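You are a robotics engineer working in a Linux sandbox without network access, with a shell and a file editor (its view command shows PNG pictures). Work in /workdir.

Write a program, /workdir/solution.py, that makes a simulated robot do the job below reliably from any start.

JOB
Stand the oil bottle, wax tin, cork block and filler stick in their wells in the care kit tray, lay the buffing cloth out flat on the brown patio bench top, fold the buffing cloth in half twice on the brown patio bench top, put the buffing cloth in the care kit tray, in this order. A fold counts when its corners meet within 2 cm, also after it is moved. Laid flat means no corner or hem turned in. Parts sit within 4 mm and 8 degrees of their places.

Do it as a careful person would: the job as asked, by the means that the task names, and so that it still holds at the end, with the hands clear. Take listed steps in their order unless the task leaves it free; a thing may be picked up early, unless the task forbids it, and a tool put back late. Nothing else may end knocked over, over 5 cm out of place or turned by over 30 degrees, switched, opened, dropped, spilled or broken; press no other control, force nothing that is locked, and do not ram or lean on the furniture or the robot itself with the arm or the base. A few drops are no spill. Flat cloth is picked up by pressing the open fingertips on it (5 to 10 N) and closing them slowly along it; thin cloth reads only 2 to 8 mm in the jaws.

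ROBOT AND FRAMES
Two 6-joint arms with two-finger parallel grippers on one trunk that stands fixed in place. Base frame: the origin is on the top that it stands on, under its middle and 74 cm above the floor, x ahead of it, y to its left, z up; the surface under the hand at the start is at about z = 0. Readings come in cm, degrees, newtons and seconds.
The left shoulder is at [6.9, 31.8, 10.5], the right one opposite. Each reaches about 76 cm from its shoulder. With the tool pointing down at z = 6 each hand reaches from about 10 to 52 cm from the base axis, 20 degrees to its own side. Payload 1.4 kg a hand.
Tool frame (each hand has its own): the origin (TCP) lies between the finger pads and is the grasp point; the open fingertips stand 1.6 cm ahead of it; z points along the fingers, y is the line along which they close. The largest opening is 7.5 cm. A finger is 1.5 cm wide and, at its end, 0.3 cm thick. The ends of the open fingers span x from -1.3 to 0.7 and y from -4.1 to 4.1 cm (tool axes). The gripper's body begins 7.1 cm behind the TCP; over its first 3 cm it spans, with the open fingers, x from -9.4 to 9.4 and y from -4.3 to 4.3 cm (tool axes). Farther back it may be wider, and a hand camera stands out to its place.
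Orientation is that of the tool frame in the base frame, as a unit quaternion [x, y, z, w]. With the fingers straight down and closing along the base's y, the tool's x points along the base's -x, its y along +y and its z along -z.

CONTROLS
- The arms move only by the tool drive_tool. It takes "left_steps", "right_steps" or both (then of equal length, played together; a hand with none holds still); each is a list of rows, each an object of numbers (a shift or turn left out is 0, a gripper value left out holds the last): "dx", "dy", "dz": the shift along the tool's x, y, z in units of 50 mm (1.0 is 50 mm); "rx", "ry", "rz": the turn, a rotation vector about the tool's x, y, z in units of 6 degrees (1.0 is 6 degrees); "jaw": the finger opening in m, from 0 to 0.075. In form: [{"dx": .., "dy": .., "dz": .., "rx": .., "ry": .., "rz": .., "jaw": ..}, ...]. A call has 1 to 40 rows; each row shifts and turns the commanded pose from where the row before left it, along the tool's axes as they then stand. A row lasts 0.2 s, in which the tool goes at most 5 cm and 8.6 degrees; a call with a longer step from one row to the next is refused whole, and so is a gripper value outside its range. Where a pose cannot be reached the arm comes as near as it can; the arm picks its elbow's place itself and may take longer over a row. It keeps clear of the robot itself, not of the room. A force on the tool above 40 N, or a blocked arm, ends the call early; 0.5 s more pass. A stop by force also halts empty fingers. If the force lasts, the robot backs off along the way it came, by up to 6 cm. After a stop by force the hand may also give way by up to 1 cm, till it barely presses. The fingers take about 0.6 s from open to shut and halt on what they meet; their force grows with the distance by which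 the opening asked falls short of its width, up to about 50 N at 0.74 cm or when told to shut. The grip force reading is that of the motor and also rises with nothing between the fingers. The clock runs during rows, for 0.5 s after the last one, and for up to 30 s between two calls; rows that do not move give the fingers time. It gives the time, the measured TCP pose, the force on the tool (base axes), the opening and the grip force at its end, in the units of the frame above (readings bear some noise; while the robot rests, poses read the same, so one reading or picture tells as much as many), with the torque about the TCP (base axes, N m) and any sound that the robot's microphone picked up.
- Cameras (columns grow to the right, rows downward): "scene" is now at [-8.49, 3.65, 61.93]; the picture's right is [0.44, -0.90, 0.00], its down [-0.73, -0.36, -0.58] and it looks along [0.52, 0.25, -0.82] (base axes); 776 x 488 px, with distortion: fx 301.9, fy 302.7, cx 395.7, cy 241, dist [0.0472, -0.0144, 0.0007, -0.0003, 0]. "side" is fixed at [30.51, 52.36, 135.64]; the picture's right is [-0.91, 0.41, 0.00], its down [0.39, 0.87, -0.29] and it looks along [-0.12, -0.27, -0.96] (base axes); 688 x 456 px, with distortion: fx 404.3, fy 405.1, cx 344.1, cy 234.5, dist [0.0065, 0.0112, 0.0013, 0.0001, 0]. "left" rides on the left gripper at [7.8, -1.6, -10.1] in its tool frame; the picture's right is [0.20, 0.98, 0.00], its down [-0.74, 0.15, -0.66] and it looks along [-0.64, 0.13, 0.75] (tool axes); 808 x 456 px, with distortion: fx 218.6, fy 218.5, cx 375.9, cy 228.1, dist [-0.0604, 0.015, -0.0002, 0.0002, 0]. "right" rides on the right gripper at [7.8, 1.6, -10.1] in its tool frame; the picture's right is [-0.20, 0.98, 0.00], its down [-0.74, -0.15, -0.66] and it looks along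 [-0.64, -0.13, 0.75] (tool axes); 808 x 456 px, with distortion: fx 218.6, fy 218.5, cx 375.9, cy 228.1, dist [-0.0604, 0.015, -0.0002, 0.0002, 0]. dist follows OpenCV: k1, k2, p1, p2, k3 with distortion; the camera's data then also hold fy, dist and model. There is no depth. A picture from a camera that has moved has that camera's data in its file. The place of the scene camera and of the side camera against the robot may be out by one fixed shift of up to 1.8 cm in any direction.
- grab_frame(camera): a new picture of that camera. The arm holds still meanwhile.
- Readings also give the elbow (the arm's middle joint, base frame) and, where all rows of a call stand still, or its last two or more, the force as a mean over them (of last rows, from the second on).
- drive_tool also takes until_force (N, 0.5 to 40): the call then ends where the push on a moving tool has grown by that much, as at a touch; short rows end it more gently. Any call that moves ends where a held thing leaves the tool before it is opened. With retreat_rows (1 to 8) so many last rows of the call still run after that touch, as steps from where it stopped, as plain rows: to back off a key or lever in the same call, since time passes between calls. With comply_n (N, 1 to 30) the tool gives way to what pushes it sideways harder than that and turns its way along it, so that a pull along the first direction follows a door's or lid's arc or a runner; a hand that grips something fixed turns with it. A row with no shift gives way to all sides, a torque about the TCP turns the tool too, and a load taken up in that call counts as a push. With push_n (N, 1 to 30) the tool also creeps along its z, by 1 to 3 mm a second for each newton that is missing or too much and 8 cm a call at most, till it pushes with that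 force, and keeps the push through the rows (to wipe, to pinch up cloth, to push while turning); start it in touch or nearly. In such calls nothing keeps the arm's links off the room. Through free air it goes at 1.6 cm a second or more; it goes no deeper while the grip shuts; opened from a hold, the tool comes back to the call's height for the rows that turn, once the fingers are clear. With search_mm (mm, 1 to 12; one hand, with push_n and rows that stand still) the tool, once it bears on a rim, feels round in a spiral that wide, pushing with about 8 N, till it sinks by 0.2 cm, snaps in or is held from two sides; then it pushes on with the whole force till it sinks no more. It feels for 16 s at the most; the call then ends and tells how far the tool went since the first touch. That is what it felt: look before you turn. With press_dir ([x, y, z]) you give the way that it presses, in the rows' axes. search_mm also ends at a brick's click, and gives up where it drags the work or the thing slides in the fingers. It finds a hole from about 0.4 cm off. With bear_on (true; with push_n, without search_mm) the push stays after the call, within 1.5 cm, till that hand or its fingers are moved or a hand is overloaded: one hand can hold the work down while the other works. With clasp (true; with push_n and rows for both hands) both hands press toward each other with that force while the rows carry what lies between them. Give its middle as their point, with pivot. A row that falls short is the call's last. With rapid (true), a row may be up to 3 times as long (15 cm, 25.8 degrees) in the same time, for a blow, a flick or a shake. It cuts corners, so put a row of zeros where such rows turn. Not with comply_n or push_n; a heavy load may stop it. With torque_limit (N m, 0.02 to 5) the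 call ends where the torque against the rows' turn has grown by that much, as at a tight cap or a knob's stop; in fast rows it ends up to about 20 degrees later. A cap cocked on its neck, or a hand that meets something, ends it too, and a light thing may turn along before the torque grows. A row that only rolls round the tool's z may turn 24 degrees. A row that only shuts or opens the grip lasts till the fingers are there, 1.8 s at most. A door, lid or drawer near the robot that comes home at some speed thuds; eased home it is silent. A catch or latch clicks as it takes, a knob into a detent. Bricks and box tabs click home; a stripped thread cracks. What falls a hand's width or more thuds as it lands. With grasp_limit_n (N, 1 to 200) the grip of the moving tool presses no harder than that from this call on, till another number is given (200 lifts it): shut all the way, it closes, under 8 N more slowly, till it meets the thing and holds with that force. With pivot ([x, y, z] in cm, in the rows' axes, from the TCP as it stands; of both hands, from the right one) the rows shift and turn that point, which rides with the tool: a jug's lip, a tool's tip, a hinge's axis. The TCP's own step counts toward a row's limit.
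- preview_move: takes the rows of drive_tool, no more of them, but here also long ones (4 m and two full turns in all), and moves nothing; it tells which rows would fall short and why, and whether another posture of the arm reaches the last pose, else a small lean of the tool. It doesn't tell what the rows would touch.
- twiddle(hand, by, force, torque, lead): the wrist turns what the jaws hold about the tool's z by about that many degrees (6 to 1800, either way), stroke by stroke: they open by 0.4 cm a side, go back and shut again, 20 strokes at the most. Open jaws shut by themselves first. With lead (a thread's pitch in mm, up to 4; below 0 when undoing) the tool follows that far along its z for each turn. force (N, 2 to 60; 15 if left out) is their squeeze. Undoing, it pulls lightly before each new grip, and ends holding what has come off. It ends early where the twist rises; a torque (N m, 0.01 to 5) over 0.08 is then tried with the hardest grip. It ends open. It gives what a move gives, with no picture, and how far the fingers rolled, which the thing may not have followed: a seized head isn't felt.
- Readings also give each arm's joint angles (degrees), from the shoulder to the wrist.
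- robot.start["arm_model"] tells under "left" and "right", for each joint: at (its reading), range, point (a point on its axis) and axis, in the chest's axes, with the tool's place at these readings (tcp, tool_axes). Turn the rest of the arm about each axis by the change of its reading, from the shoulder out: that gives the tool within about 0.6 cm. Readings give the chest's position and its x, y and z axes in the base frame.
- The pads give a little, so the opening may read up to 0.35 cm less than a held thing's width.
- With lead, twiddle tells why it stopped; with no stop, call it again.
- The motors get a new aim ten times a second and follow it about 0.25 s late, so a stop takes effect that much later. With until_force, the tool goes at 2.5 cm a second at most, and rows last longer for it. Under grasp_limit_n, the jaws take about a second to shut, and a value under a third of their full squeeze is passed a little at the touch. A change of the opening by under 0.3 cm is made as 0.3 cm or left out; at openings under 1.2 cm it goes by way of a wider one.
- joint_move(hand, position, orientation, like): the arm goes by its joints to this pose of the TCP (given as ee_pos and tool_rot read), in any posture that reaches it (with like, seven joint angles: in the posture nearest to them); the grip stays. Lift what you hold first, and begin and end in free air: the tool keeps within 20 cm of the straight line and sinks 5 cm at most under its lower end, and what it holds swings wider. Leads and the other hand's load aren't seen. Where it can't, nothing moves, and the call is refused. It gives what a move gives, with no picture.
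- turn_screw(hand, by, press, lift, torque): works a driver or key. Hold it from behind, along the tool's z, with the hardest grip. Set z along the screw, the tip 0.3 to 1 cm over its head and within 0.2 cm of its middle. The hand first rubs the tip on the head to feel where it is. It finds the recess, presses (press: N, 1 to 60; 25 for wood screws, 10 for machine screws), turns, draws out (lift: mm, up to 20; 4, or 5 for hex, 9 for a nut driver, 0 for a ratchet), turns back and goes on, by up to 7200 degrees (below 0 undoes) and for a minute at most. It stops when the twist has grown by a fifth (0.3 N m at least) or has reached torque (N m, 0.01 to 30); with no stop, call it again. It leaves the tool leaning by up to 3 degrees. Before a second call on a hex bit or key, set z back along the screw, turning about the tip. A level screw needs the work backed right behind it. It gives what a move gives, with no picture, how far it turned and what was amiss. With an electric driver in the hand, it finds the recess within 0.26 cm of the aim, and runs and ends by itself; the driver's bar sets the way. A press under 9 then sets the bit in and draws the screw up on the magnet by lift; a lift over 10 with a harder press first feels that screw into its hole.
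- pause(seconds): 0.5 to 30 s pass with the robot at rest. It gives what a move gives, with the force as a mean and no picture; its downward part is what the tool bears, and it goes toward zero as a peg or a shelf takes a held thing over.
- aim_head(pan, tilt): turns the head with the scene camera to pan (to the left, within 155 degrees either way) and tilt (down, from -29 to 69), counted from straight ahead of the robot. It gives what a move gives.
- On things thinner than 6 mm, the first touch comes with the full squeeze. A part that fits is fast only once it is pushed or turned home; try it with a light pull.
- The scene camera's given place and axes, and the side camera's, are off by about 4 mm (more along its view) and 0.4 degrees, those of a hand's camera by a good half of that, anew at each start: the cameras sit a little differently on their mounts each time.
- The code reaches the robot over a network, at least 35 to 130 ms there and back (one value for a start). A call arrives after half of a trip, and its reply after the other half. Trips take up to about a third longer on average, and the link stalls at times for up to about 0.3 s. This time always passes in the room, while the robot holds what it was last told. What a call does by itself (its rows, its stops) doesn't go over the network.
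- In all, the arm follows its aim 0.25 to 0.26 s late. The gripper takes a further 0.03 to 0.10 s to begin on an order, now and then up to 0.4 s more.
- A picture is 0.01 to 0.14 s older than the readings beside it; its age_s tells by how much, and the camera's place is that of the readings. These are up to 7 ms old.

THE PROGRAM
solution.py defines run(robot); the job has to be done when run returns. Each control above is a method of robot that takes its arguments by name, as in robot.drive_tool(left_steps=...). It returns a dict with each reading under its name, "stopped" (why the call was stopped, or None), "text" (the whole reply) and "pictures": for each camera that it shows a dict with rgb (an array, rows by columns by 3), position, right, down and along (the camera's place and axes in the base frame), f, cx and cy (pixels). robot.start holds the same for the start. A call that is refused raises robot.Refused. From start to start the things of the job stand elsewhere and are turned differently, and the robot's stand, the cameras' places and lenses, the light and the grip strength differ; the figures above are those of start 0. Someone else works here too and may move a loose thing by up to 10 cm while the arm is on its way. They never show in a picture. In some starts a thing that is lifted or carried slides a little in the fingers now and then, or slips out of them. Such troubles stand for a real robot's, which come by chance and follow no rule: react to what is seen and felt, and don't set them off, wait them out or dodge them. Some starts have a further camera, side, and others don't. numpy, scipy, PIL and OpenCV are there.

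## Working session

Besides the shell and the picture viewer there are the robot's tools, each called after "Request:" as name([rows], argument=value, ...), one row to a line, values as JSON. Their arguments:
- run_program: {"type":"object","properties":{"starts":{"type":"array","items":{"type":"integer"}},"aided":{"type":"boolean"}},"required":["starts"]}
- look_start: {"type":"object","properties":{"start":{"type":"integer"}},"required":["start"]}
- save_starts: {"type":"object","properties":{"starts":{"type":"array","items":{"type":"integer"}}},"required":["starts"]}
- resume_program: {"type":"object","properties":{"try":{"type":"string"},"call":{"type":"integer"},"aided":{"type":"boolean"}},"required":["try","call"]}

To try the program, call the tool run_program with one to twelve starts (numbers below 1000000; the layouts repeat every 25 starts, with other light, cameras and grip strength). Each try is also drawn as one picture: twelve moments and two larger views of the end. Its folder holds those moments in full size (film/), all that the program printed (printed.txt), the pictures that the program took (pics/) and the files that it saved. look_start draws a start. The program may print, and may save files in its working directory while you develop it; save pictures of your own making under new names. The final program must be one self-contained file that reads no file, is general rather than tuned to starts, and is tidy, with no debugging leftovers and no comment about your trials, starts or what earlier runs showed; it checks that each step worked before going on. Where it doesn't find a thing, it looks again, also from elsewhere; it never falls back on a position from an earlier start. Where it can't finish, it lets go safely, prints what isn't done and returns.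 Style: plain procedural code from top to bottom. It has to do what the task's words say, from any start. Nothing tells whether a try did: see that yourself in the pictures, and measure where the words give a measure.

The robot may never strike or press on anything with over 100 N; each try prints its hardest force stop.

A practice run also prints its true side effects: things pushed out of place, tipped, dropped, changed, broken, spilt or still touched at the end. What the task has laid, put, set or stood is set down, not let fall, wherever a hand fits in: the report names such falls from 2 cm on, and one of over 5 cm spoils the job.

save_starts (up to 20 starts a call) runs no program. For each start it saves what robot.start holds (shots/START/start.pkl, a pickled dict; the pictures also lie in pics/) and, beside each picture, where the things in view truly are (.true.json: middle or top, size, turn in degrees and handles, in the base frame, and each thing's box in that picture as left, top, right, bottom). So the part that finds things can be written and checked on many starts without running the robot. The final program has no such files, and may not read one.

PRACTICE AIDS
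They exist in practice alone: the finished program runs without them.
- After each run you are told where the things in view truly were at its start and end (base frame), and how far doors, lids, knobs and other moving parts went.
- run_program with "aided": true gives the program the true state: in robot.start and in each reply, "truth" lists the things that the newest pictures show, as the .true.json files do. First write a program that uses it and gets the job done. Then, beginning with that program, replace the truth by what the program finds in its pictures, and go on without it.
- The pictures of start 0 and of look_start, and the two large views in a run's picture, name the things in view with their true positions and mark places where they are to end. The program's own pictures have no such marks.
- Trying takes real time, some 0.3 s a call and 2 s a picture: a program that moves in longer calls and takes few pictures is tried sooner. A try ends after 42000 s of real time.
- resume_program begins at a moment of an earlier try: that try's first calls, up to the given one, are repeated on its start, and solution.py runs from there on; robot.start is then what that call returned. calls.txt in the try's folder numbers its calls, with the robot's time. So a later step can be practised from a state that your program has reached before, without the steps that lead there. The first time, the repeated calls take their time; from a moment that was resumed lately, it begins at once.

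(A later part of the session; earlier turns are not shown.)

View /workdir/dev/m1.png

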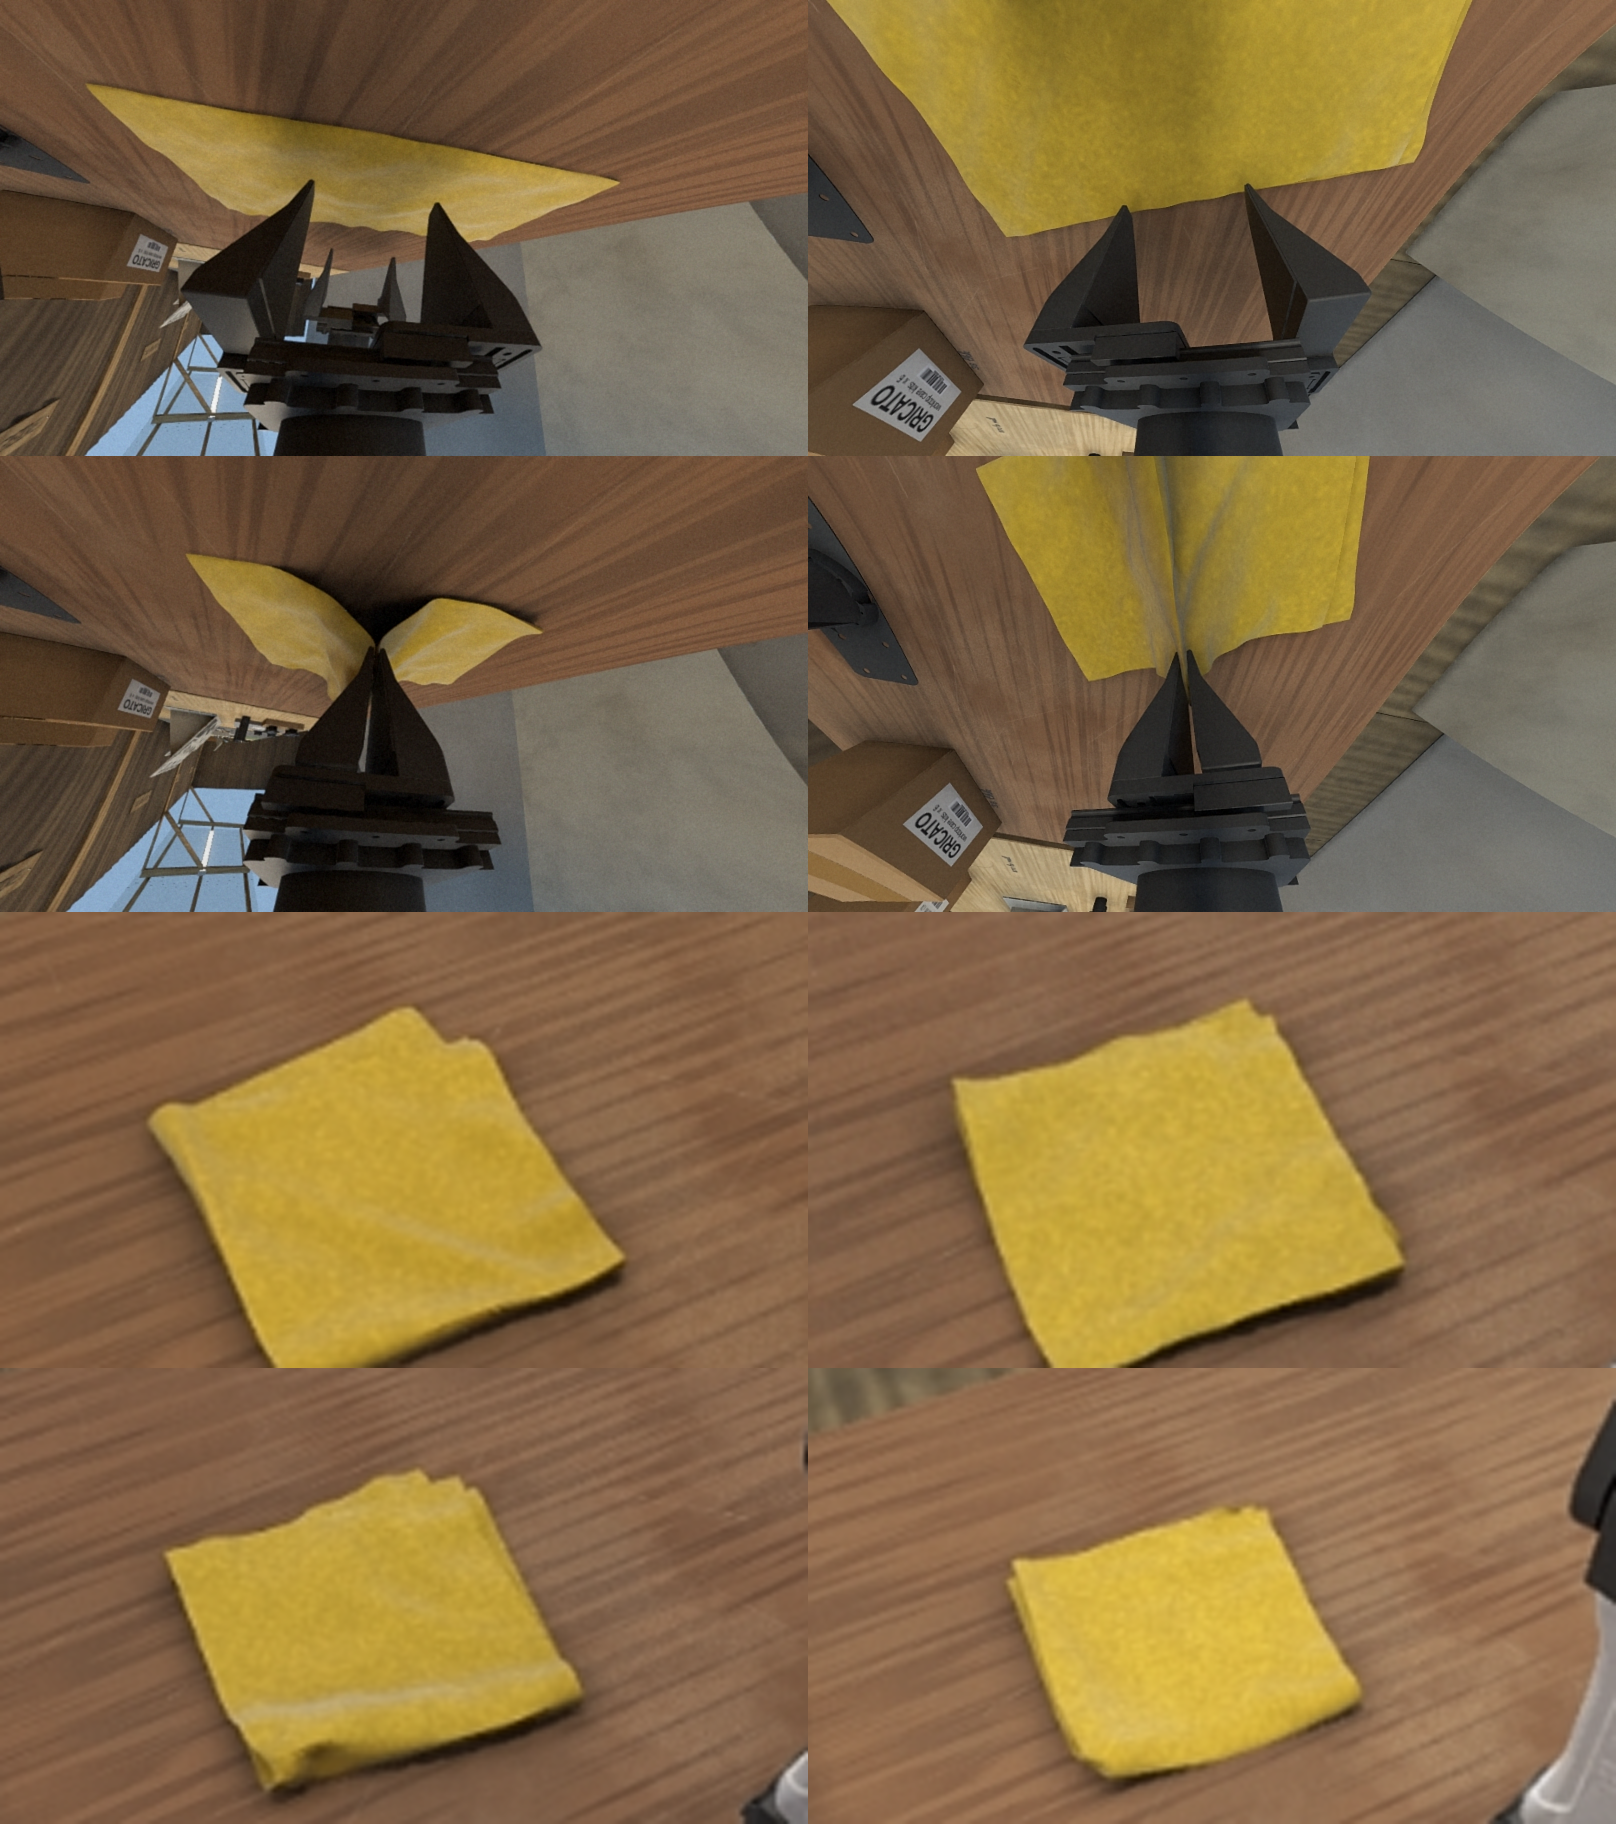

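```bash
cd /workdir; wc -l dev/src/*; cat dev/src/00_head.py dev/src/10_geometry.py dev/src/20_hand.py
```

```text
    68 dev/src/00_head.py
   247 dev/src/10_geometry.py
    83 dev/src/20_hand.py
   157 dev/src/30_tray.py
   260 dev/src/40_motion.py
   115 dev/src/50_looking.py
   172 dev/src/60_part_sight.py
    91 dev/src/62_parts.py
   223 dev/src/64_stand.py
   144 dev/src/70_cloth.py
   161 dev/src/72_pinch.py
   171 dev/src/74_flatten.py
   221 dev/src/76_fold.py
    19 dev/src/90_run.py
  2132 total
"""Stock the care kit tray: stand four parts in their wells, then flatten, fold and stow the cloth.

Lengths are in cm and angles in degrees, in the robot's base frame unless said otherwise.
"""
import itertools
import math
from types import SimpleNamespace

import cv2
import numpy as np
from scipy.optimize import least_squares
from scipy.spatial.transform import Rotation

HANDS = ("left", "right")
UP = np.array([0.0, 0.0, 1.0])
DOWN = np.diag([-1.0, 1.0, -1.0])

# The arms: pan, shoulder, elbow, wrist pitch, wrist side and roll.
ARM_BASE = {"left": np.array([6.0, 30.0, 10.5]), "right": np.array([6.0, -30.0, 10.5])}
SHOULDER_OUT, UPPER_ARM, WRIST_LINK = 2.0, 26.4, 7.4
FOREARM = np.array([24.5, 0.0, 6.0])
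TOOL_OFFSET = np.array([4.4, 0.0, 16.63])
FINGERTIP = np.array([0.1, 0.0, 1.6])
JOINT_LOW = np.array([-148.0, -88.0, -68.0, -178.0, -88.0, -118.0])
JOINT_HIGH = np.array([148.0, 118.0, 57.0, -2.0, 88.0, 118.0])
FRICTION_LAG = np.array([0.37, 1.12, 0.86, 0.78, 0.7, 0.74])
STIFFNESS = np.array([80.0, 80.0, 80.0, 10.0, 10.0, 10.0])
# How far out an arm may be: its joints' zeros, its base's place, and its camera's place and aim.
ERROR_SPREAD = np.array([1.5, 1.5, 2.0, 2.5, 2.5, 4.0] + [2.0] * 3 + [0.15] * 3 + [0.3] * 3)
# Tool poses from which a hand's camera sees the tray: offset from the tray, pitch, side tilt and roll.
CALIBRATION_VIEWS = {
    "left": (((0, 4, 20), 22, 0, 0), ((12, -4, 19), 27, 0, 0), ((8, 8, 19), 22, 0, -40),
             ((-2, -12, 20), 25, 0, 50), ((-6, 0, 18), 15, 20, 0)),
    "right": (((0, -14, 22), 35, 0, 0), ((-10, -14, 20), 22, 0, 0), ((-12, -8, 22), 30, 0, -40),
              ((6, -20, 20), 27, 0, 50), ((6, -24, 24), 35, 30, 40)),
}

# The tray, in its own frame: the origin is under its middle, x points to the rack with the wells.
TRAY_HALF, TRAY_HEIGHT, TRAY_FLOOR, RACK_TOP = (16.5, 12.8), 3.6, 0.6, 2.3
BAY_CENTRE, BAY_HALF = np.array([-3.93, 0.0]), (11.94, 12.17)
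RACK_CENTRE, RACK_HALF = np.array([12.2, 0.0]), (3.67, 12.17)
TRAY_WALLS = (((-16.19, 0), (0.31, 12.8)), ((8.27, 0), (0.26, 12.8)), ((16.19, 0), (0.31, 12.8)),
              ((0, -12.49), (16.5, 0.31)), ((0, 12.49), (16.5, 0.31)))

# Colours against the bench's, as logarithms (brightness when lit from above, red over green, green over blue),
# and how loosely they hold: steel mirrors what is round it.
AMBER, BROWN, BLACK = (-0.1, 0.2, 0.3, 1), (-0.1, 0.02, 0.13, 1), (-0.35, -0.25, -0.25, 1)
STEEL, YELLOW, CORK = (0.15, -0.22, -0.12, 2.2), (0.31, -0.07, 0.7, 1), (0.25, -0.03, 0.11, 1)
GREY, GREEN, ORANGE = (0.5, -0.19, -0.17, 1), (0.1, -0.3, -0.16, 1), (0.24, 0.02, 0.16, 1)
SHADE = np.array([-0.75, 0.07, 0.06])
# The parts in the order of the job. A size is a radius or two half sides; grip is how far above the foot
# the fingers end; sure is the score from which a sighting counts.
# A profile runs from the foot to the top's middle: share of the size, height, colour from there on.
PARTS = (
    SimpleNamespace(name="oil bottle", size=(1.95,), height=10.4, grip=4.0, sure=0.95, well=(2.08,), seat=np.array([12.28, -8.85]),
                    profile=((1, 0, BROWN), (1, 7.25, AMBER), (0.59, 8.55, BLACK), (0.59, 10.4, BLACK), (0, 10.4, None))),
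    SimpleNamespace(name="wax tin", size=(2.7,), height=3.8, grip=2.05, sure=1.0, well=(2.83,), seat=np.array([12.28, -2.23]),
                    profile=((1, 0, STEEL), (1, 3.8, None), (0.91, 3.8, YELLOW), (0, 3.8, None))),
    SimpleNamespace(name="cork block", size=(2.8, 1.8), height=3.8, grip=2.05, sure=1.25, well=(2.95, 1.95), seat=np.array([12.28, 5.02]),
                    profile=((1, 0, CORK), (1, 3.8, CORK), (0, 3.8, None))),
    SimpleNamespace(name="filler stick", size=(0.9,), height=6.8, grip=4.3, sure=1.05, well=(1.03,), seat=np.array([12.28, 9.84]),
                    profile=((1, 0, GREY), (1, 2.0, GREEN), (1, 4.35, ORANGE), (1, 6.8, ORANGE), (0, 6.8, None))),
)
GRIP_FORCE, GRIP_SLACK, RELEASE_SLACK = 40.0, 2.4, 1.0
CLOTH_SIDE, FOLDED_SIDE, PINCH_OPENING, RIDGE_OPENING, WIDE_OPENING = 35.0, 16.8, 4.0, 4.4, 7.4
# How hanging cloth is brought down, in shares of the way and of the height: onto the bench, or over its edge.
SWOOP = (0, 0.11, 0.4, 0.69, 0.89, 0.99, 1), (1, 0.91, 0.74, 0.54, 0.3, 0.1, 0)
DRAG = (0, 0, 0.14, 0.55, 0.84, 1), (1, 0.33, 0.32, 0.26, 0.08, 0)
# --------------------------------------------------------------------------- geometry


def rot(vector):
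    """Rotation matrix of a rotation vector in degrees."""
    return cv2.Rodrigues(np.radians(np.asarray(vector, float)))[0]


def rotvec(matrix):
    """Rotation vector, in degrees, of a rotation matrix."""
    return np.degrees(cv2.Rodrigues(np.ascontiguousarray(matrix, float))[0].ravel())


def rot_x(angle):
    c, s = math.cos(math.radians(angle)), math.sin(math.radians(angle))
    return np.array([[1, 0, 0], [0, c, -s], [0, s, c]])


def rot_y(angle):
    c, s = math.cos(math.radians(angle)), math.sin(math.radians(angle))
    return np.array([[c, 0, s], [0, 1, 0], [-s, 0, c]])


def rot_z(angle):
    c, s = math.cos(math.radians(angle)), math.sin(math.radians(angle))
    return np.array([[c, -s, 0], [s, c, 0], [0, 0, 1]])


def attitude(yaw, pitch=0.0):
    """Tool axes with level jaws, the fingers tipped from straight down towards the heading yaw."""
    return rot_z(yaw) @ rot_y(-pitch) @ DOWN


def norm(vector):
    return float(np.linalg.norm(vector))


def unit(vector):
    return np.asarray(vector, float) / max(norm(vector), 1e-9)


def heading(vector):
    return math.degrees(math.atan2(vector[1], vector[0]))


def direction(angle):
    return np.array([math.cos(math.radians(angle)), math.sin(math.radians(angle))])


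def wrap(angle, period=360.0):
    return (angle + period / 2) % period - period / 2


def at_height(point, z):
    return np.array([point[0], point[1], z], float)


def compose(a, b):
    """Poses are pairs of position and axes; this is pose b, given in frame a, in a's parent frame."""
    return a[0] + a[1] @ b[0], a[1] @ b[1]


def invert(pose):
    return -pose[1].T @ pose[0], pose[1].T


def nudge(pose, change):
    """The pose shifted by change[:3] and turned by change[3:], both in the parent's axes."""
    return pose[0] + change[:3], rot(change[3:6]) @ pose[1]


def blend(a, b, share):
    return a[0] + (b[0] - a[0]) * share, a[1] @ rot(rotvec(a[1].T @ b[1]) * share)


def place_points(pose, points):
    return np.asarray(points) @ pose[1].T + pose[0]


def grid_points(xs, ys, cell, z=0.0):
    """A level grid of points; x grows with the rows and y with the columns."""
    x, y = np.mgrid[xs[0]:xs[1] + cell / 2:cell, ys[0]:ys[1] + cell / 2:cell]
    return np.stack([x, y, np.full(x.shape, float(z))], -1)


# --------------------------------------------------------------------------- arm model


def tip_pose(point, axes):
    """The tool's pose with the fingertips at a point."""
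    return np.asarray(point, float) - axes @ FINGERTIP, axes


def tip_of(pose):
    return pose[0] + pose[1] @ FINGERTIP


def chain(hand, q):
    """Elbow, wrist and tool pose for the joint angles (all zero: upper arm upright, tool down)."""
    axes = rot_z(q[0])
    point = ARM_BASE[hand] + axes[:, 0] * SHOULDER_OUT
    axes = axes @ rot_y(q[1])
    elbow = point + axes[:, 2] * UPPER_ARM
    axes = axes @ rot_y(q[2])
    wrist = elbow + axes @ FOREARM
    axes = axes @ rot_y(q[3])
    point = wrist - axes[:, 2] * WRIST_LINK
    axes = axes @ rot_x(q[4]) @ rot_z(q[5]) @ DOWN
    return elbow, wrist, (point + axes @ TOOL_OFFSET, axes)


def forward(hand, q):
    return chain(hand, q)[2]


def inverse(hand, pose):
    """Joint angles for a tool pose, or None beyond the arm's length."""
    point = pose[0] - pose[1] @ TOOL_OFFSET - ARM_BASE[hand]
    pan = heading(point)
    m = rot_z(-pan) @ pose[1] @ DOWN
    pitch = math.atan2(m[0, 2], m[2, 2])
    out = math.hypot(point[0], point[1]) - SHOULDER_OUT + WRIST_LINK * math.sin(pitch)
    up = point[2] + WRIST_LINK * math.cos(pitch)
    fore = math.hypot(FOREARM[0], FOREARM[2])
    cosine = (out ** 2 + up ** 2 - UPPER_ARM ** 2 - fore ** 2) / (2 * UPPER_ARM * fore)
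    if abs(cosine) > 1:
        return None
    bend = math.acos(cosine)
    shoulder = math.atan2(out, up) - math.atan2(fore * math.sin(bend), UPPER_ARM + fore * cosine)
    elbow = bend - math.atan2(FOREARM[0], FOREARM[2])
    side, roll = -math.asin(max(-1.0, min(1.0, m[1, 2]))), math.atan2(m[1, 0], m[1, 1])
    return np.r_[pan, np.degrees([shoulder, elbow, pitch - shoulder - elbow, side, roll])]


def true_pose(job, hand, q, errors=None):
    """Where the tool really is at these joint readings, by the calibration."""
    errors = job.errors[hand] if errors is None else errors
    position, axes = forward(hand, q + errors[:6])
    return position + errors[6:9], axes


def camera_pose(job, hand, q, errors=None):
    errors = job.errors[hand] if errors is None else errors
    return compose(true_pose(job, hand, q, errors), nudge(job.mount[hand], errors[9:15]))


def joint_low(height):
    """The joints' lower limits for a tool at this height; high up, the arm mustn't be quite stretched."""
    return JOINT_LOW + (0, 0, np.clip((height - 14) / 2.5, 0, 12), 0, 0, 0)


def joints_for(job, hand, pose, margin=2.5):
    """The joint readings at which the tool really has this pose, or None if it can't get there."""
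    q = inverse(hand, (pose[0] - job.errors[hand][6:9], pose[1]))
    if q is None:
        return None
    q = q - job.errors[hand][:6]
    return q if np.all(q > joint_low(pose[0][2]) + margin) and np.all(q < JOINT_HIGH - margin) else None


# --------------------------------------------------------------------------- cameras


def given_pose(picture):
    u, _, v = np.linalg.svd(np.array([picture["right"], picture["down"], picture["along"]]).T)
    return np.array(picture["position"], float), u @ v


def make_view(picture):
    """A picture with its lens and its camera's pose."""
    return SimpleNamespace(
        rgb=np.ascontiguousarray(picture["rgb"]), pose=given_pose(picture), given=given_pose(picture),
        focal=np.array([picture["f"], picture.get("fy", picture["f"])]),
        centre=np.array([picture["cx"], picture["cy"]]),
        dist=np.array(picture.get("dist", np.zeros(5)), float), hidden=np.zeros(picture["rgb"].shape[:2], bool))


def project(view, points, pose=None):
    """Pixel positions of points; those behind the camera land far outside the picture."""
    position, axes = pose or view.pose
    local = (np.asarray(points, float) - position) @ axes
    depth = np.maximum(local[..., 2], 1e-3)
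    x, y = local[..., 0] / depth, local[..., 1] / depth
    k1, k2, p1, p2, k3 = view.dist
    r2 = np.minimum(x * x + y * y, 4 if k2 < 0 else 9)
    gain = 1 + r2 * (k1 + r2 * (k2 + r2 * k3))
    u = x * gain + 2 * p1 * x * y + p2 * (r2 + 2 * x * x)
    v = y * gain + 2 * p2 * x * y + p1 * (r2 + 2 * y * y)
    return np.stack([u, v], -1) * view.focal + view.centre


def rays(view, pixels):
    pixels = np.asarray(pixels, float)
    matrix = np.array([[view.focal[0], 0, view.centre[0]], [0, view.focal[1], view.centre[1]], [0, 0, 1]])
    flat = cv2.undistortPointsIter(pixels.reshape(-1, 1, 2), matrix, view.dist, None, None, (3, 30, 1e-5))
    return np.concatenate([flat.reshape(pixels.shape), np.ones(pixels.shape[:-1] + (1,))], -1) @ view.pose[1].T


def on_plane(view, pixels, z):
    """The points at height z that the pixels show."""
    ray = rays(view, pixels)
    return view.pose[0] + ray * ((z - view.pose[0][2]) / np.minimum(ray[..., 2], -1e-3))[..., None]


def sample(image, pixels, outside=0.0):
    """Interpolated values of a float image at an array of pixel positions."""
    pixels = np.asarray(pixels, np.float32)
    count = pixels.size // 2
    flat = np.zeros((count // 1024 + 1, 1024, 2), np.float32)
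    flat.reshape(-1, 2)[:count] = np.clip(pixels.reshape(-1, 2), -1e4, 1e4)
    values = cv2.remap(image, flat, None, cv2.INTER_LINEAR, borderValue=(outside,) * 3)
    return values.reshape(-1, *image.shape[2:])[:count].reshape(pixels.shape[:-1] + image.shape[2:])


def visible(view, pixels):
    """Which pixels lie in the picture and aren't behind the robot's own hand."""
    return sample(view.hidden.astype(np.float32), pixels, 1.0) < 0.01


def smooth(view, sigma):
    return cv2.GaussianBlur(view.rgb.astype(np.float32), (0, 0), sigma)


def find_edges(view, image, points, tangents, normals, signs, reach):
    """Search across each model edge for the step in the image that it should make.

    The image rises along the normal where the sign is 1 and falls where it is -1; with several
    channels, the strongest step of any kind counts. Gives the indices of the edges that were found,
    their pixels and the unit normals in the picture.
    """
    pixels = project(view, points)
    along = project(view, points + 0.02 * tangents) - pixels
    across = np.c_[-along[:, 1], along[:, 0]] / (np.linalg.norm(along, axis=1)[:, None] + 1e-12)
    across *= np.sign(((project(view, points + 0.02 * normals) - pixels) * across).sum(1))[:, None]
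    usable = np.flatnonzero((signs != 0) & visible(view, pixels + 3 * across) & visible(view, pixels - 3 * across))
    offsets = np.arange(-reach - 0.5, reach + 0.51, 0.25)
    profile = sample(image, pixels[usable, None] + offsets[:, None] * across[usable, None])
    slope = profile[:, 4:] - profile[:, :-4]
    slope = np.linalg.norm(slope, axis=2) if slope.ndim == 3 else slope * signs[usable, None]
    offsets = offsets[2:-2]
    best = np.argmax(slope * np.exp(-0.5 * (offsets / reach) ** 2), axis=1)
    inner, row = np.clip(best, 1, len(offsets) - 2), np.arange(len(usable))
    before, peak, after = slope[row, inner - 1], slope[row, inner], slope[row, inner + 1]
    shift = offsets[inner] + 0.25 * np.clip((before - after) / (2 * (before - 2 * peak + after) - 1e-6), -1, 1)
    good = (best == inner) & (peak > 2)
    found = usable[good]
    return found, pixels[found] + shift[good, None] * across[found], across[found]
# --------------------------------------------------------------------------- the hand's shape


def box_corners(xs, ys, zs):
    return np.array([(x, y, z) for x in xs for y in ys for z in zs], float)


def finger_corners(side, opening):
    """The corners of a finger in the tool's frame: four at its tip, then four at its root."""
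    inner = side * opening / 2
    return np.r_[box_corners((-1.2, 0.6), (inner, inner + side * 0.35), (1.6,)),
                 box_corners((-6.2, 1.8), (inner, inner + side * 2.1), (-6.6,))]


def hide_hand(view, mount, opening):
    """Mark the pixels that show the camera's own gripper."""
    body = box_corners((-9.4, 1.2), (-6.0, 6.0), (-7.1, -9.0))
    mask = np.zeros(view.hidden.shape, np.uint8)
    for corners in (finger_corners(1, opening), finger_corners(-1, opening), body):
        cv2.fillConvexPoly(mask, cv2.convexHull(project(view, corners, mount).astype(np.int32)), 1)
    view.hidden = cv2.dilate(mask, np.ones((17, 17))) > 0
    view.hidden[int(project(view, body, mount)[:, 1].min()) + 40:] = True


def hand_points(job, hand, opening):
    """Points all over the fingers, what they hold, the gripper's body and its camera, in the tool's frame."""
    points = [job.load[hand], box_corners(np.linspace(-9.4, 1.2, 7), np.linspace(-4.8, 4.8, 7), (-7.1, -10.0, -13.0)),
              box_corners((-8.0, -4.4, -0.8), (-3.5, 0.0, 3.5), (-16.0, -19.0)),
              job.mount[hand][0] + box_corners(*[(-1.7, 0.0, 1.7)] * 3)]
    for side in (-1, 1):
        tip, root = finger_corners(side, opening).reshape(2, 4, 3)
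        for share in np.linspace(0, 1, 8):
            level = tip + (root - tip) * share
            points += [level, (level[:2] + level[2:]) / 2]
    return np.concatenate(points)


def distance_to(thing, points):
    """How far points are from a thing: a cylinder or a box, with its pose at the middle of its foot."""
    local = (points - thing.pose[0]) @ thing.pose[1]
    if len(thing.size) == 1:
        beyond = np.stack([np.linalg.norm(local[..., :2], axis=-1) - thing.size[0],
                           np.abs(local[..., 2] - thing.height / 2) - thing.height / 2], -1)
    else:
        beyond = np.abs(local) - (*thing.size, thing.height)
    return np.linalg.norm(np.maximum(beyond, 0), axis=-1) + np.minimum(beyond.max(-1), 0)


def obstacles(job):
    """The camera's pole, the arms' feet, the tray's walls and the parts as far as they are known, these with a berth."""
    things = [SimpleNamespace(pose=(at_height(centre, 0), np.eye(3)), size=(radius,), height=height) for centre, radius, height in (
        ((0, 0), 2.5, 70.0), ((0, 0), 5.0, 14.0), (ARM_BASE["left"], 7.4, 17.0), (ARM_BASE["right"], 7.4, 17.0))]
    things += [SimpleNamespace(pose=compose(job.tray, (at_height(centre, 0), np.eye(3))), size=half, height=TRAY_HEIGHT)
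               for centre, half in TRAY_WALLS if job.tray]
    return things + [SimpleNamespace(pose=job.places[part.name], size=np.add(part.size, 0.4), height=part.height + 0.5)
                     for part in PARTS if part.name in job.places]


def wrist_motor(q, pose):
    """The middle of the motor that stands out from the wrist."""
    return place_points(pose, -TOOL_OFFSET) + rot_z(q[0]) @ rot_y(sum(q[1:4])) @ (5.6, 0, -0.9)


def clearance(job, hand, poses, opening):
    """The least distance between the hand and the things around, for each of these poses."""
    points = hand_points(job, hand, opening)
    may_touch = (points[:, 2] > -3) & (np.arange(len(points)) >= len(job.load[hand]))
    points = np.array([place_points(pose, points) for pose in poses])
    joints = [inverse(hand, pose) for pose in poses]
    motors = np.array([pose[0] + 30 * UP if q is None else wrist_motor(q, pose) for q, pose in zip(joints, poses)])
    return np.min([points[:, ~may_touch, 2].min(1)] + [np.minimum(distance_to(thing, points).min(1), distance_to(thing, motors) - 3.4)
                                                       for thing in obstacles(job)], axis=0)


def arm_gap(job, q):
    """The room between the two arms at these joint angles, each taken as a string of balls."""
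    radii, clouds = np.r_[[5.0] * 7, 7.0, 6.5, 5.5, [4.5] * 3, 3.7, 4.2, 4.2, 4.0, 3.7, 2.6, 2.2], []
    for hand in HANDS:
        elbow, wrist, pose = chain(hand, q[hand])
        gripper = [(-4.4, 0, -16.6), (-4.4, 0, -12.1), (-4.4, 0, -8.1), (-2, 0, -4.1), (0, 0, 0), job.mount[hand][0]]
        clouds.append(np.r_[np.linspace(ARM_BASE[hand] + SHOULDER_OUT * rot_z(q[hand][0])[:, 0], elbow, 7),
                            np.linspace(elbow, wrist, 7)[1:], [wrist_motor(q[hand], pose)], place_points(pose, gripper)])
    return (np.linalg.norm(clouds[0][:, None] - clouds[1], axis=-1) - radii[:, None] - radii).min()
```

```bash
cd /workdir; cat dev/src/40_motion.py dev/src/50_looking.py
```

```text
# --------------------------------------------------------------------------- moving


class Trouble(Exception):
    """A step didn't go as planned; its text says how."""


def read_pose(reading, hand):
    return np.array(reading[hand + "_ee_pos"], float), Rotation.from_quat(reading[hand + "_tool_rot"]).as_matrix()


def note(job, reading):
    """Keep the readings of a reply."""
    job.reading = reading
    for hand, side in zip(HANDS, (-1, 1)):
        j = reading[hand + "_joint angles"]
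        job.q[hand] = np.array([side * j[0], j[1], j[3] - 90, j[4] - 90, -side * (j[5] - 90), -side * j[6]])


def tool(job, hand):
    return true_pose(job, hand, job.q[hand])


def width(job, hand):
    return job.reading[hand + "_width"]


def reachable(job, hand, pose):
    return joints_for(job, hand, pose) is not None


def row_between(a, b):
    shift, turn = a[1].T @ (b[0] - a[0]) / 5, rotvec(a[1].T @ b[1]) / 6
    return dict(zip(("dx", "dy", "dz", "rx", "ry", "rz"), np.r_[shift, turn].tolist()))


def steps_between(a, b, step, turn):
    return max(norm(b[0] - a[0]) / step, norm(rotvec(a[1].T @ b[1])) / turn)


def drive(job, rows, **options):
    """Play rows; a call that is stopped or falls short leaves the arms commanded to where they are."""
    try:
        note(job, job.robot.drive_tool(**{hand + "_steps": steps for hand, steps in rows.items()}, **options))
    except job.robot.Refused as refusal:
        raise Trouble(refusal)
    problem = job.reading["stopped"] or next((line for line in job.reading["text"].splitlines() if "out of reach" in line), None)
    if problem:
        job.command.update({hand: read_pose(job.reading, hand) for hand in (HANDS if job.reading["stopped"] else rows)})
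        raise Trouble(problem)


def send(job, commands, jaws=None, **options):
    """Play equally long lists of commanded poses, splitting the steps that are too long for a row.

    jaws gives a hand's opening, or a list of openings for its steps.
    """
    rows = {hand: [] for hand in commands}
    openings = {hand: np.atleast_1d(opening) for hand, opening in (jaws or {}).items()}
    for k, poses in enumerate(zip(*commands.values())):
        pieces = 1 + int(max(steps_between(job.command[hand], pose, 4.8, 8.3) for hand, pose in zip(commands, poses)))
        for hand, pose in zip(commands, poses):
            between = [blend(job.command[hand], pose, piece / pieces) for piece in range(pieces + 1)]
            rows[hand] += [row_between(a, b) for a, b in zip(between, between[1:])]
            job.command[hand] = pose
            if k < len(openings.get(hand, ())):
                rows[hand][-pieces]["jaw"] = min(float(openings[hand][k]), 7.5) / 100
    for first in range(0, len(next(iter(rows.values()))), 40):
        drive(job, {hand: rows[hand][first:first + 40] for hand in rows}, **options)


def give(hand, q, force):
    """How far the soft joints give way when the fingertips bear down with a force."""
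    tips = [tip_of(forward(hand, q + 0.1 * step))[2] for step in np.r_[np.zeros((1, 6)), np.eye(6)]]
    return np.degrees(force * np.degrees((np.array(tips[1:]) - tips[0]) / 0.1) / 100 / STIFFNESS)


def keeps_apart(job, paths, apart=1.2):
    """Whether the arms stay that far apart along these paths, or at least come no nearer than they are."""
    least = min(apart, arm_gap(job, job.q) - 0.3)
    return all(arm_gap(job, {**job.q, **dict(zip(paths, step))}) > least for step in zip(*paths.values()))


def follow(job, paths, jaws=None, forces=None, apart=1.2, **options):
    """Take the joints through equally long paths, each command leading by the joint's friction.

    forces tells for each hand and step how hard the fingertips are to bear down.
    """
    if not keeps_apart(job, paths, apart):
        raise Trouble("the arms would meet")
    commands = {}
    for hand, path in paths.items():
        previous, commanded = job.q[hand], inverse(hand, job.command[hand])
        lead = 0 if commanded is None else np.clip(commanded - previous, -FRICTION_LAG, FRICTION_LAG)
        commands[hand] = []
        for k, q in enumerate(path):
            aim = q - give(hand, q, forces[hand][k]) if forces else q
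            moves = np.abs(aim - previous) > 0.04
            lead, previous = np.where(moves, np.sign(aim - previous) * FRICTION_LAG, lead), np.where(moves, aim, previous)
            commands[hand].append(forward(hand, aim + lead))
    send(job, commands, jaws, **options)


def learn_drift(job, hand, q, share=0.25):
    """After a free move to these joint angles, correct what the arm is believed to be commanded to."""
    wanted, reached = forward(hand, q), forward(hand, job.q[hand])
    miss = np.r_[reached[0] - wanted[0], rotvec(reached[1] @ wanted[1].T)]
    job.command[hand] = nudge(job.command[hand], miss * max(share, 0.8 * (norm(miss[:3]) > 0.6)))
    return norm(miss[:3])


def eased(length):
    """Shares of a way of so many full steps, with shorter steps at both ends."""
    speeds = np.r_[0.35, 0.7, np.ones(max(0, math.ceil(length - 1.8))), 0.6, 0.3] if length > 1 else np.ones(2)
    return np.cumsum(speeds) / speeds.sum()


def must_reach(job, hand, pose):
    q = joints_for(job, hand, pose, -8)
    if q is None:
        raise Trouble(f"the {hand} hand can't reach {pose[0].round(1)}")
    return np.clip(q, JOINT_LOW, JOINT_HIGH)


def glide(job, routes, step=2.5, jaws=None):
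    """Move the hands in straight lines through their routes' poses, in step with each other."""
    routes = {hand: [tool(job, hand), *route] for hand, route in routes.items()}
    legs = np.max([[steps_between(a, b, step, 6) + 1e-6 for a, b in zip(route, route[1:])] for route in routes.values()], axis=0)
    marks = np.interp(eased(legs.sum()) * legs.sum(), np.r_[0, np.cumsum(legs)], np.arange(len(legs) + 1))
    places = [(min(int(mark), len(legs) - 1), mark) for mark in marks]
    follow(job, {hand: [must_reach(job, hand, blend(route[leg], route[leg + 1], mark - leg)) for leg, mark in places]
                 for hand, route in routes.items()}, jaws)


def joint_paths(job, routes, step=3.5):
    """Paths that turn each joint evenly from one pose of a route to the next, in step with each other."""
    stops = {hand: np.array([job.q[hand], *(must_reach(job, hand, pose) for pose in route)]) for hand, route in routes.items()}
    legs = 1e-6
    for hand, qs in stops.items():
        poses = [[forward(hand, q) for q in np.linspace(a, b, 5)] for a, b in zip(qs, qs[1:])]
        legs = np.maximum(legs, [4 * max(steps_between(a, b, step, 7) for a, b in zip(leg, leg[1:])) for leg in poses])
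    marks = eased(legs.sum()) * legs.sum()
    return {hand: np.array([np.interp(marks, np.r_[0, np.cumsum(legs)], joint) for joint in qs.T]).T
            for hand, qs in stops.items()}


def raised(job, hand, pose, height):
    """The pose lifted straight up till the fingertips are at least at that height."""
    tip = tip_of(pose)
    return pose if tip[2] >= height else nearest_pose(job, hand, at_height(tip, height), pose[1], joints_for(job, hand, pose))


def spare_room(job, hand, path, opening):
    """By how much a path clears everything beyond the berth that is wanted; that is less near its two ends."""
    poses = [true_pose(job, hand, q) for q in (job.q[hand], *path)]
    tips, room = np.array([tip_of(pose) for pose in poses]), clearance(job, hand, poses, opening)
    spare = []
    for values, wanted in ((room, 2.5), (tips[:, 2], 6.0)):
        allowed = [values[end] - 0.3 + 0.4 * np.linalg.norm(tips[:, :2] - tips[end, :2], axis=1) for end in (0, -1)]
        spare.append((values - np.minimum(wanted, np.min(allowed, axis=0))).min())
    return min(spare)


def travel(job, goals, jaws=None):
    """Take the hands to their goals through free air, going as high as it takes to clear everything."""
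    options = []
    for height in (0, 8, 10.5, 13, 16, 20, 25, 30):
        paths = joint_paths(job, {hand: [raised(job, hand, pose, height * share) for pose, share in (
            (tool(job, hand), 0.5), (tool(job, hand), 1), (goal, 1), (goal, 0.5), (goal, 0))] for hand, goal in goals.items()})
        options.append((min(spare_room(job, hand, path, max(width(job, hand), (jaws or {}).get(hand, 0)))
                            for hand, path in paths.items()), paths))
        if options[-1][0] >= 0:
            break
    spare, paths = max(options, key=lambda option: option[0])
    if spare < -1.2:
        raise Trouble("there is no free way for the hand")
    if len(goals) == 2 and not keeps_apart(job, paths):
        for hand in HANDS if keeps_apart(job, {"left": paths["left"]}) else HANDS[::-1]:
            travel(job, {hand: goals[hand]}, jaws and {hand: jaws[hand]})
        return
    follow(job, paths, jaws)
    if max(learn_drift(job, hand, path[-1]) for hand, path in paths.items()) > 3.5:
        raise Trouble("a hand didn't get to its place")


def carry(job, routes, axes=None, step=2.5):
    """Move the fingertips in straight lines through points, the tools keeping as near as they can to these axes."""
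    poses = {hand: [] for hand in routes}
    for hand, route in routes.items():
        start, q = tool(job, hand), job.q[hand]
        points = np.array([tip_of(start), *route], float)
        for along in np.arange(1, 3 * len(route) + 1) / 3:
            tip = np.array([np.interp(along, np.arange(len(points)), values) for values in points.T])
            wanted = blend(start, (start[0], axes[hand]), min(1.0, along / min(2, len(route))))[1] if axes else start[1]
            poses[hand].append(nearest_pose(job, hand, tip, wanted, q))
            q = must_reach(job, hand, poses[hand][-1])
    follow(job, joint_paths(job, poses, step))


def come_to(job, goals, step=1.5):
    """Go straight to poses nearby, let the arms settle and learn how far they fall short."""
    glide(job, {hand: [pose] for hand, pose in goals.items()}, step)
    note(job, job.robot.pause(seconds=0.5))
    for hand, pose in goals.items():
        learn_drift(job, hand, must_reach(job, hand, pose), 0.5)


def set_jaws(job, openings, **options):
    """Open or shut the fingers of still hands through these lists of openings."""
    drive(job, {hand: [{"jaw": min(opening, 7.5) / 100} for opening in steps] for hand, steps in openings.items()}, **options)


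def bearing(hand, point):
    return heading(point[:2] - ARM_BASE[hand][:2])


def within_reach(job, hand, pose, margin=4.0):
    """The pose, with the tool tipped outward by as little as it takes for the arm to get there."""
    axis = -rot_z(bearing(hand, pose[0]))[:, 1]
    for tip in np.arange(0, 100, 1.5):
        tipped = pose[0], rot(axis * tip) @ pose[1]
        if joints_for(job, hand, tipped, margin) is not None:
            return tipped
    raise Trouble(f"the {hand} hand can't reach {pose[0].round(1)}")


def nearest_pose(job, hand, tip, axes, q=None):
    """The pose with the fingertips at a point whose axes come as near to these as the arm allows."""
    if joints_for(job, hand, tip_pose(tip, axes), 7) is not None:
        return tip_pose(tip, axes)
    low, high = joint_low(tip[2] + 1.6) + 7, JOINT_HIGH - 7
    q = np.array([bearing(hand, tip), 20, -10, -60, 0, 0]) if q is None else np.clip(q, low + 0.1, high - 0.1)

    def misfit(q):
        pose = true_pose(job, hand, q)
        out = (pose[0] - pose[1] @ TOOL_OFFSET - ARM_BASE[hand])[:2] @ direction(q[0])
        return np.r_[(tip_of(pose) - tip) * 60, rotvec(pose[1] @ axes.T), 30 * max(0, 5 - out)]

    pose = true_pose(job, hand, least_squares(misfit, q, bounds=(low, high), max_nfev=40, ftol=1e-4).x)
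    if norm(tip_of(pose) - tip) > 0.5:
        raise Trouble(f"the {hand} hand can't reach {np.round(tip, 1)}")
    return pose


def easy_pose(job, hand, point, roll=0.0, pitch=0.0):
    """The tool at a point, tipped outward by that pitch or as much more as it takes to get there."""
    point = np.asarray(point, float)
    return within_reach(job, hand, (point, rot_z(bearing(hand, point)) @ rot_y(-pitch) @ rot_z(roll) @ DOWN))


def rest_pose(job, hand, angle=None):
    """Raised and turned outward, clear of the work and of the scene camera's view of it."""
    angle = (55 if hand == "left" else -70) if angle is None else angle
    return easy_pose(job, hand, at_height(ARM_BASE[hand][:2] + 30 * direction(angle), 24), pitch=30)


def park(job, hands=HANDS):
    away = {hand: rest_pose(job, hand) for hand in hands if norm(rest_pose(job, hand)[0] - tool(job, hand)[0]) > 3}
    if away:
        travel(job, away)
# --------------------------------------------------------------------------- looking and calibrating


def look(job, camera):
    """A new picture, with its camera's pose corrected by the calibration."""
    view = make_view(job.robot.grab_frame(camera=camera)["pictures"][camera])
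    if camera in HANDS:
        q = inverse(camera, compose(view.given, invert(job.mount[camera])))
        view.q = job.q[camera] = job.q[camera] if q is None else q
        view.pose = camera_pose(job, camera, view.q)
        hide_hand(view, job.mount[camera], width(job, camera))
    else:
        view.pose = view.given[0] + job.scene_error[:3], view.given[1] @ rot(job.scene_error[3:])
    return view


def look_towards(job, point):
    """A picture of the scene camera with the head turned to a point."""
    offset = at_height(point, 0) - job.head
    aim = np.array([heading(offset), min(65.0, math.degrees(math.atan2(-offset[2], norm(offset[:2]))))])
    if norm(aim - job.reading["head pan, tilt"]) > 4:
        note(job, job.robot.aim_head(pan=float(aim[0]), tilt=float(aim[1])))
    return look(job, "scene")


def calibrate_scene(job, view):
    """Correct the scene camera's pose by a view of it that has been fitted to the tray."""
    job.scene_error = np.r_[view.pose[0] - view.given[0], rotvec(view.given[1].T @ view.pose[1])]


def calibrate_arm(job, hand, match=None):
    """Fit the arm's errors to all its camera's sightings of the tray, this match being the newest."""
    if match:
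        keep = slice(None, None, 1 + len(match.points) // 70)
        lens = SimpleNamespace(focal=match.view.focal, centre=match.view.centre, dist=match.view.dist)
        job.sightings[hand].append((lens, match.view.q, place_points(job.tray, match.points[keep]),
                                    match.pixels[keep], match.across[keep]))
    home = np.array([0.0, 26.0, -16.0, -10.0, 0.0, 0.0])

    def misfit(errors):
        drift = true_pose(job, hand, home, errors)[0] - forward(hand, home)[0]
        return np.concatenate([errors / ERROR_SPREAD, drift / job.drift_spread] + [
            ((project(lens, points, camera_pose(job, hand, q, errors)) - pixels) * across).sum(1) / 1.2
            for lens, q, points, pixels, across in job.sightings[hand]])

    job.errors[hand] = least_squares(misfit, job.errors[hand], loss="soft_l1", f_scale=2, max_nfev=12).x
    return true_pose(job, hand, home)[0] - forward(hand, home)[0]


def sight_tray(job, hand):
    """Take a picture with a hand's camera and, if it shows the tray well, learn from it."""
    view = look(job, hand)
    expected = view.pose
    if not job.sightings[hand]:
        aim_at_rack(view, job.tray, 45, range(-9, 10, 3))
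    match = fit_to_tray(view, job.tray)
    if match and len(match.points) > 150:
        calibrate_arm(job, hand, match)
    else:
        view.pose, match = expected, None
    return view, match


def calibrate(job):
    """Find the tray, and learn from views of it how far the arms' and cameras' readings are out."""
    for point in ((38, 8), (35, -25), (30, 40), (38, 8)):
        view = look_towards(job, point)
        job.tray = spot_tray(view)
        if job.tray:
            break
    else:
        raise Trouble("the tray isn't in sight")
    for hand in HANDS:
        for offset, pitch, side, roll in CALIBRATION_VIEWS[hand]:
            point = job.tray[0] + offset
            pose = point, rot_z(bearing(hand, point)) @ rot_y(-pitch) @ rot_x(side) @ rot_z(roll) @ DOWN
            if reachable(job, hand, pose):
                travel(job, {hand: pose})
                note(job, job.robot.pause(seconds=0.5))
                sight_tray(job, hand)
        park(job, [hand])
        if len(job.sightings[hand]) < 3:
            raise Trouble(f"the {hand} hand's camera doesn't find the tray")
        if hand == "left":
            shift = at_height(calibrate_arm(job, hand), 0)
            job.tray, job.drift_spread = (job.tray[0] - shift, job.tray[1]), 0.25
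            job.sightings[hand] = [(lens, q, points - shift, *rest) for lens, q, points, *rest in job.sightings[hand]]
            job.errors[hand][6:9] -= shift
            view.pose = view.pose[0] - shift, view.pose[1]
            fit_to_tray(view, job.tray, (0.4, 0.5), (4, 3, 2))
            calibrate_scene(job, view)


def begin(robot):
    """The job's state, as the start gives it."""
    start = robot.start
    job = SimpleNamespace(
        robot=robot, q={}, command={hand: read_pose(start, hand) for hand in HANDS}, tray=None, places={}, failed_spots=[],
        head=np.array(start["pictures"]["scene"]["position"], float), scene_error=np.zeros(6), drift_spread=3.0,
        errors={hand: np.zeros(15) for hand in HANDS}, sightings={hand: [] for hand in HANDS},
        aim=dict.fromkeys(HANDS, np.zeros(3)),
        load=dict.fromkeys(HANDS, np.zeros((0, 3))),
        mount={hand: compose(invert(read_pose(start, hand)), given_pose(start["pictures"][hand])) for hand in HANDS})
    note(job, start)
    return job


def rise_clear(job):
    """Take both hands straight up, then to their rests."""
    routes = {}
    for hand in HANDS:
        position, axes = tool(job, hand)
        routes[hand] = [within_reach(job, hand, (position + rise * UP, axes)) for rise in (2, 5, 8, 12)]
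    glide(job, routes)
    follow(job, joint_paths(job, {hand: [rest_pose(job, hand)] for hand in HANDS}))
```

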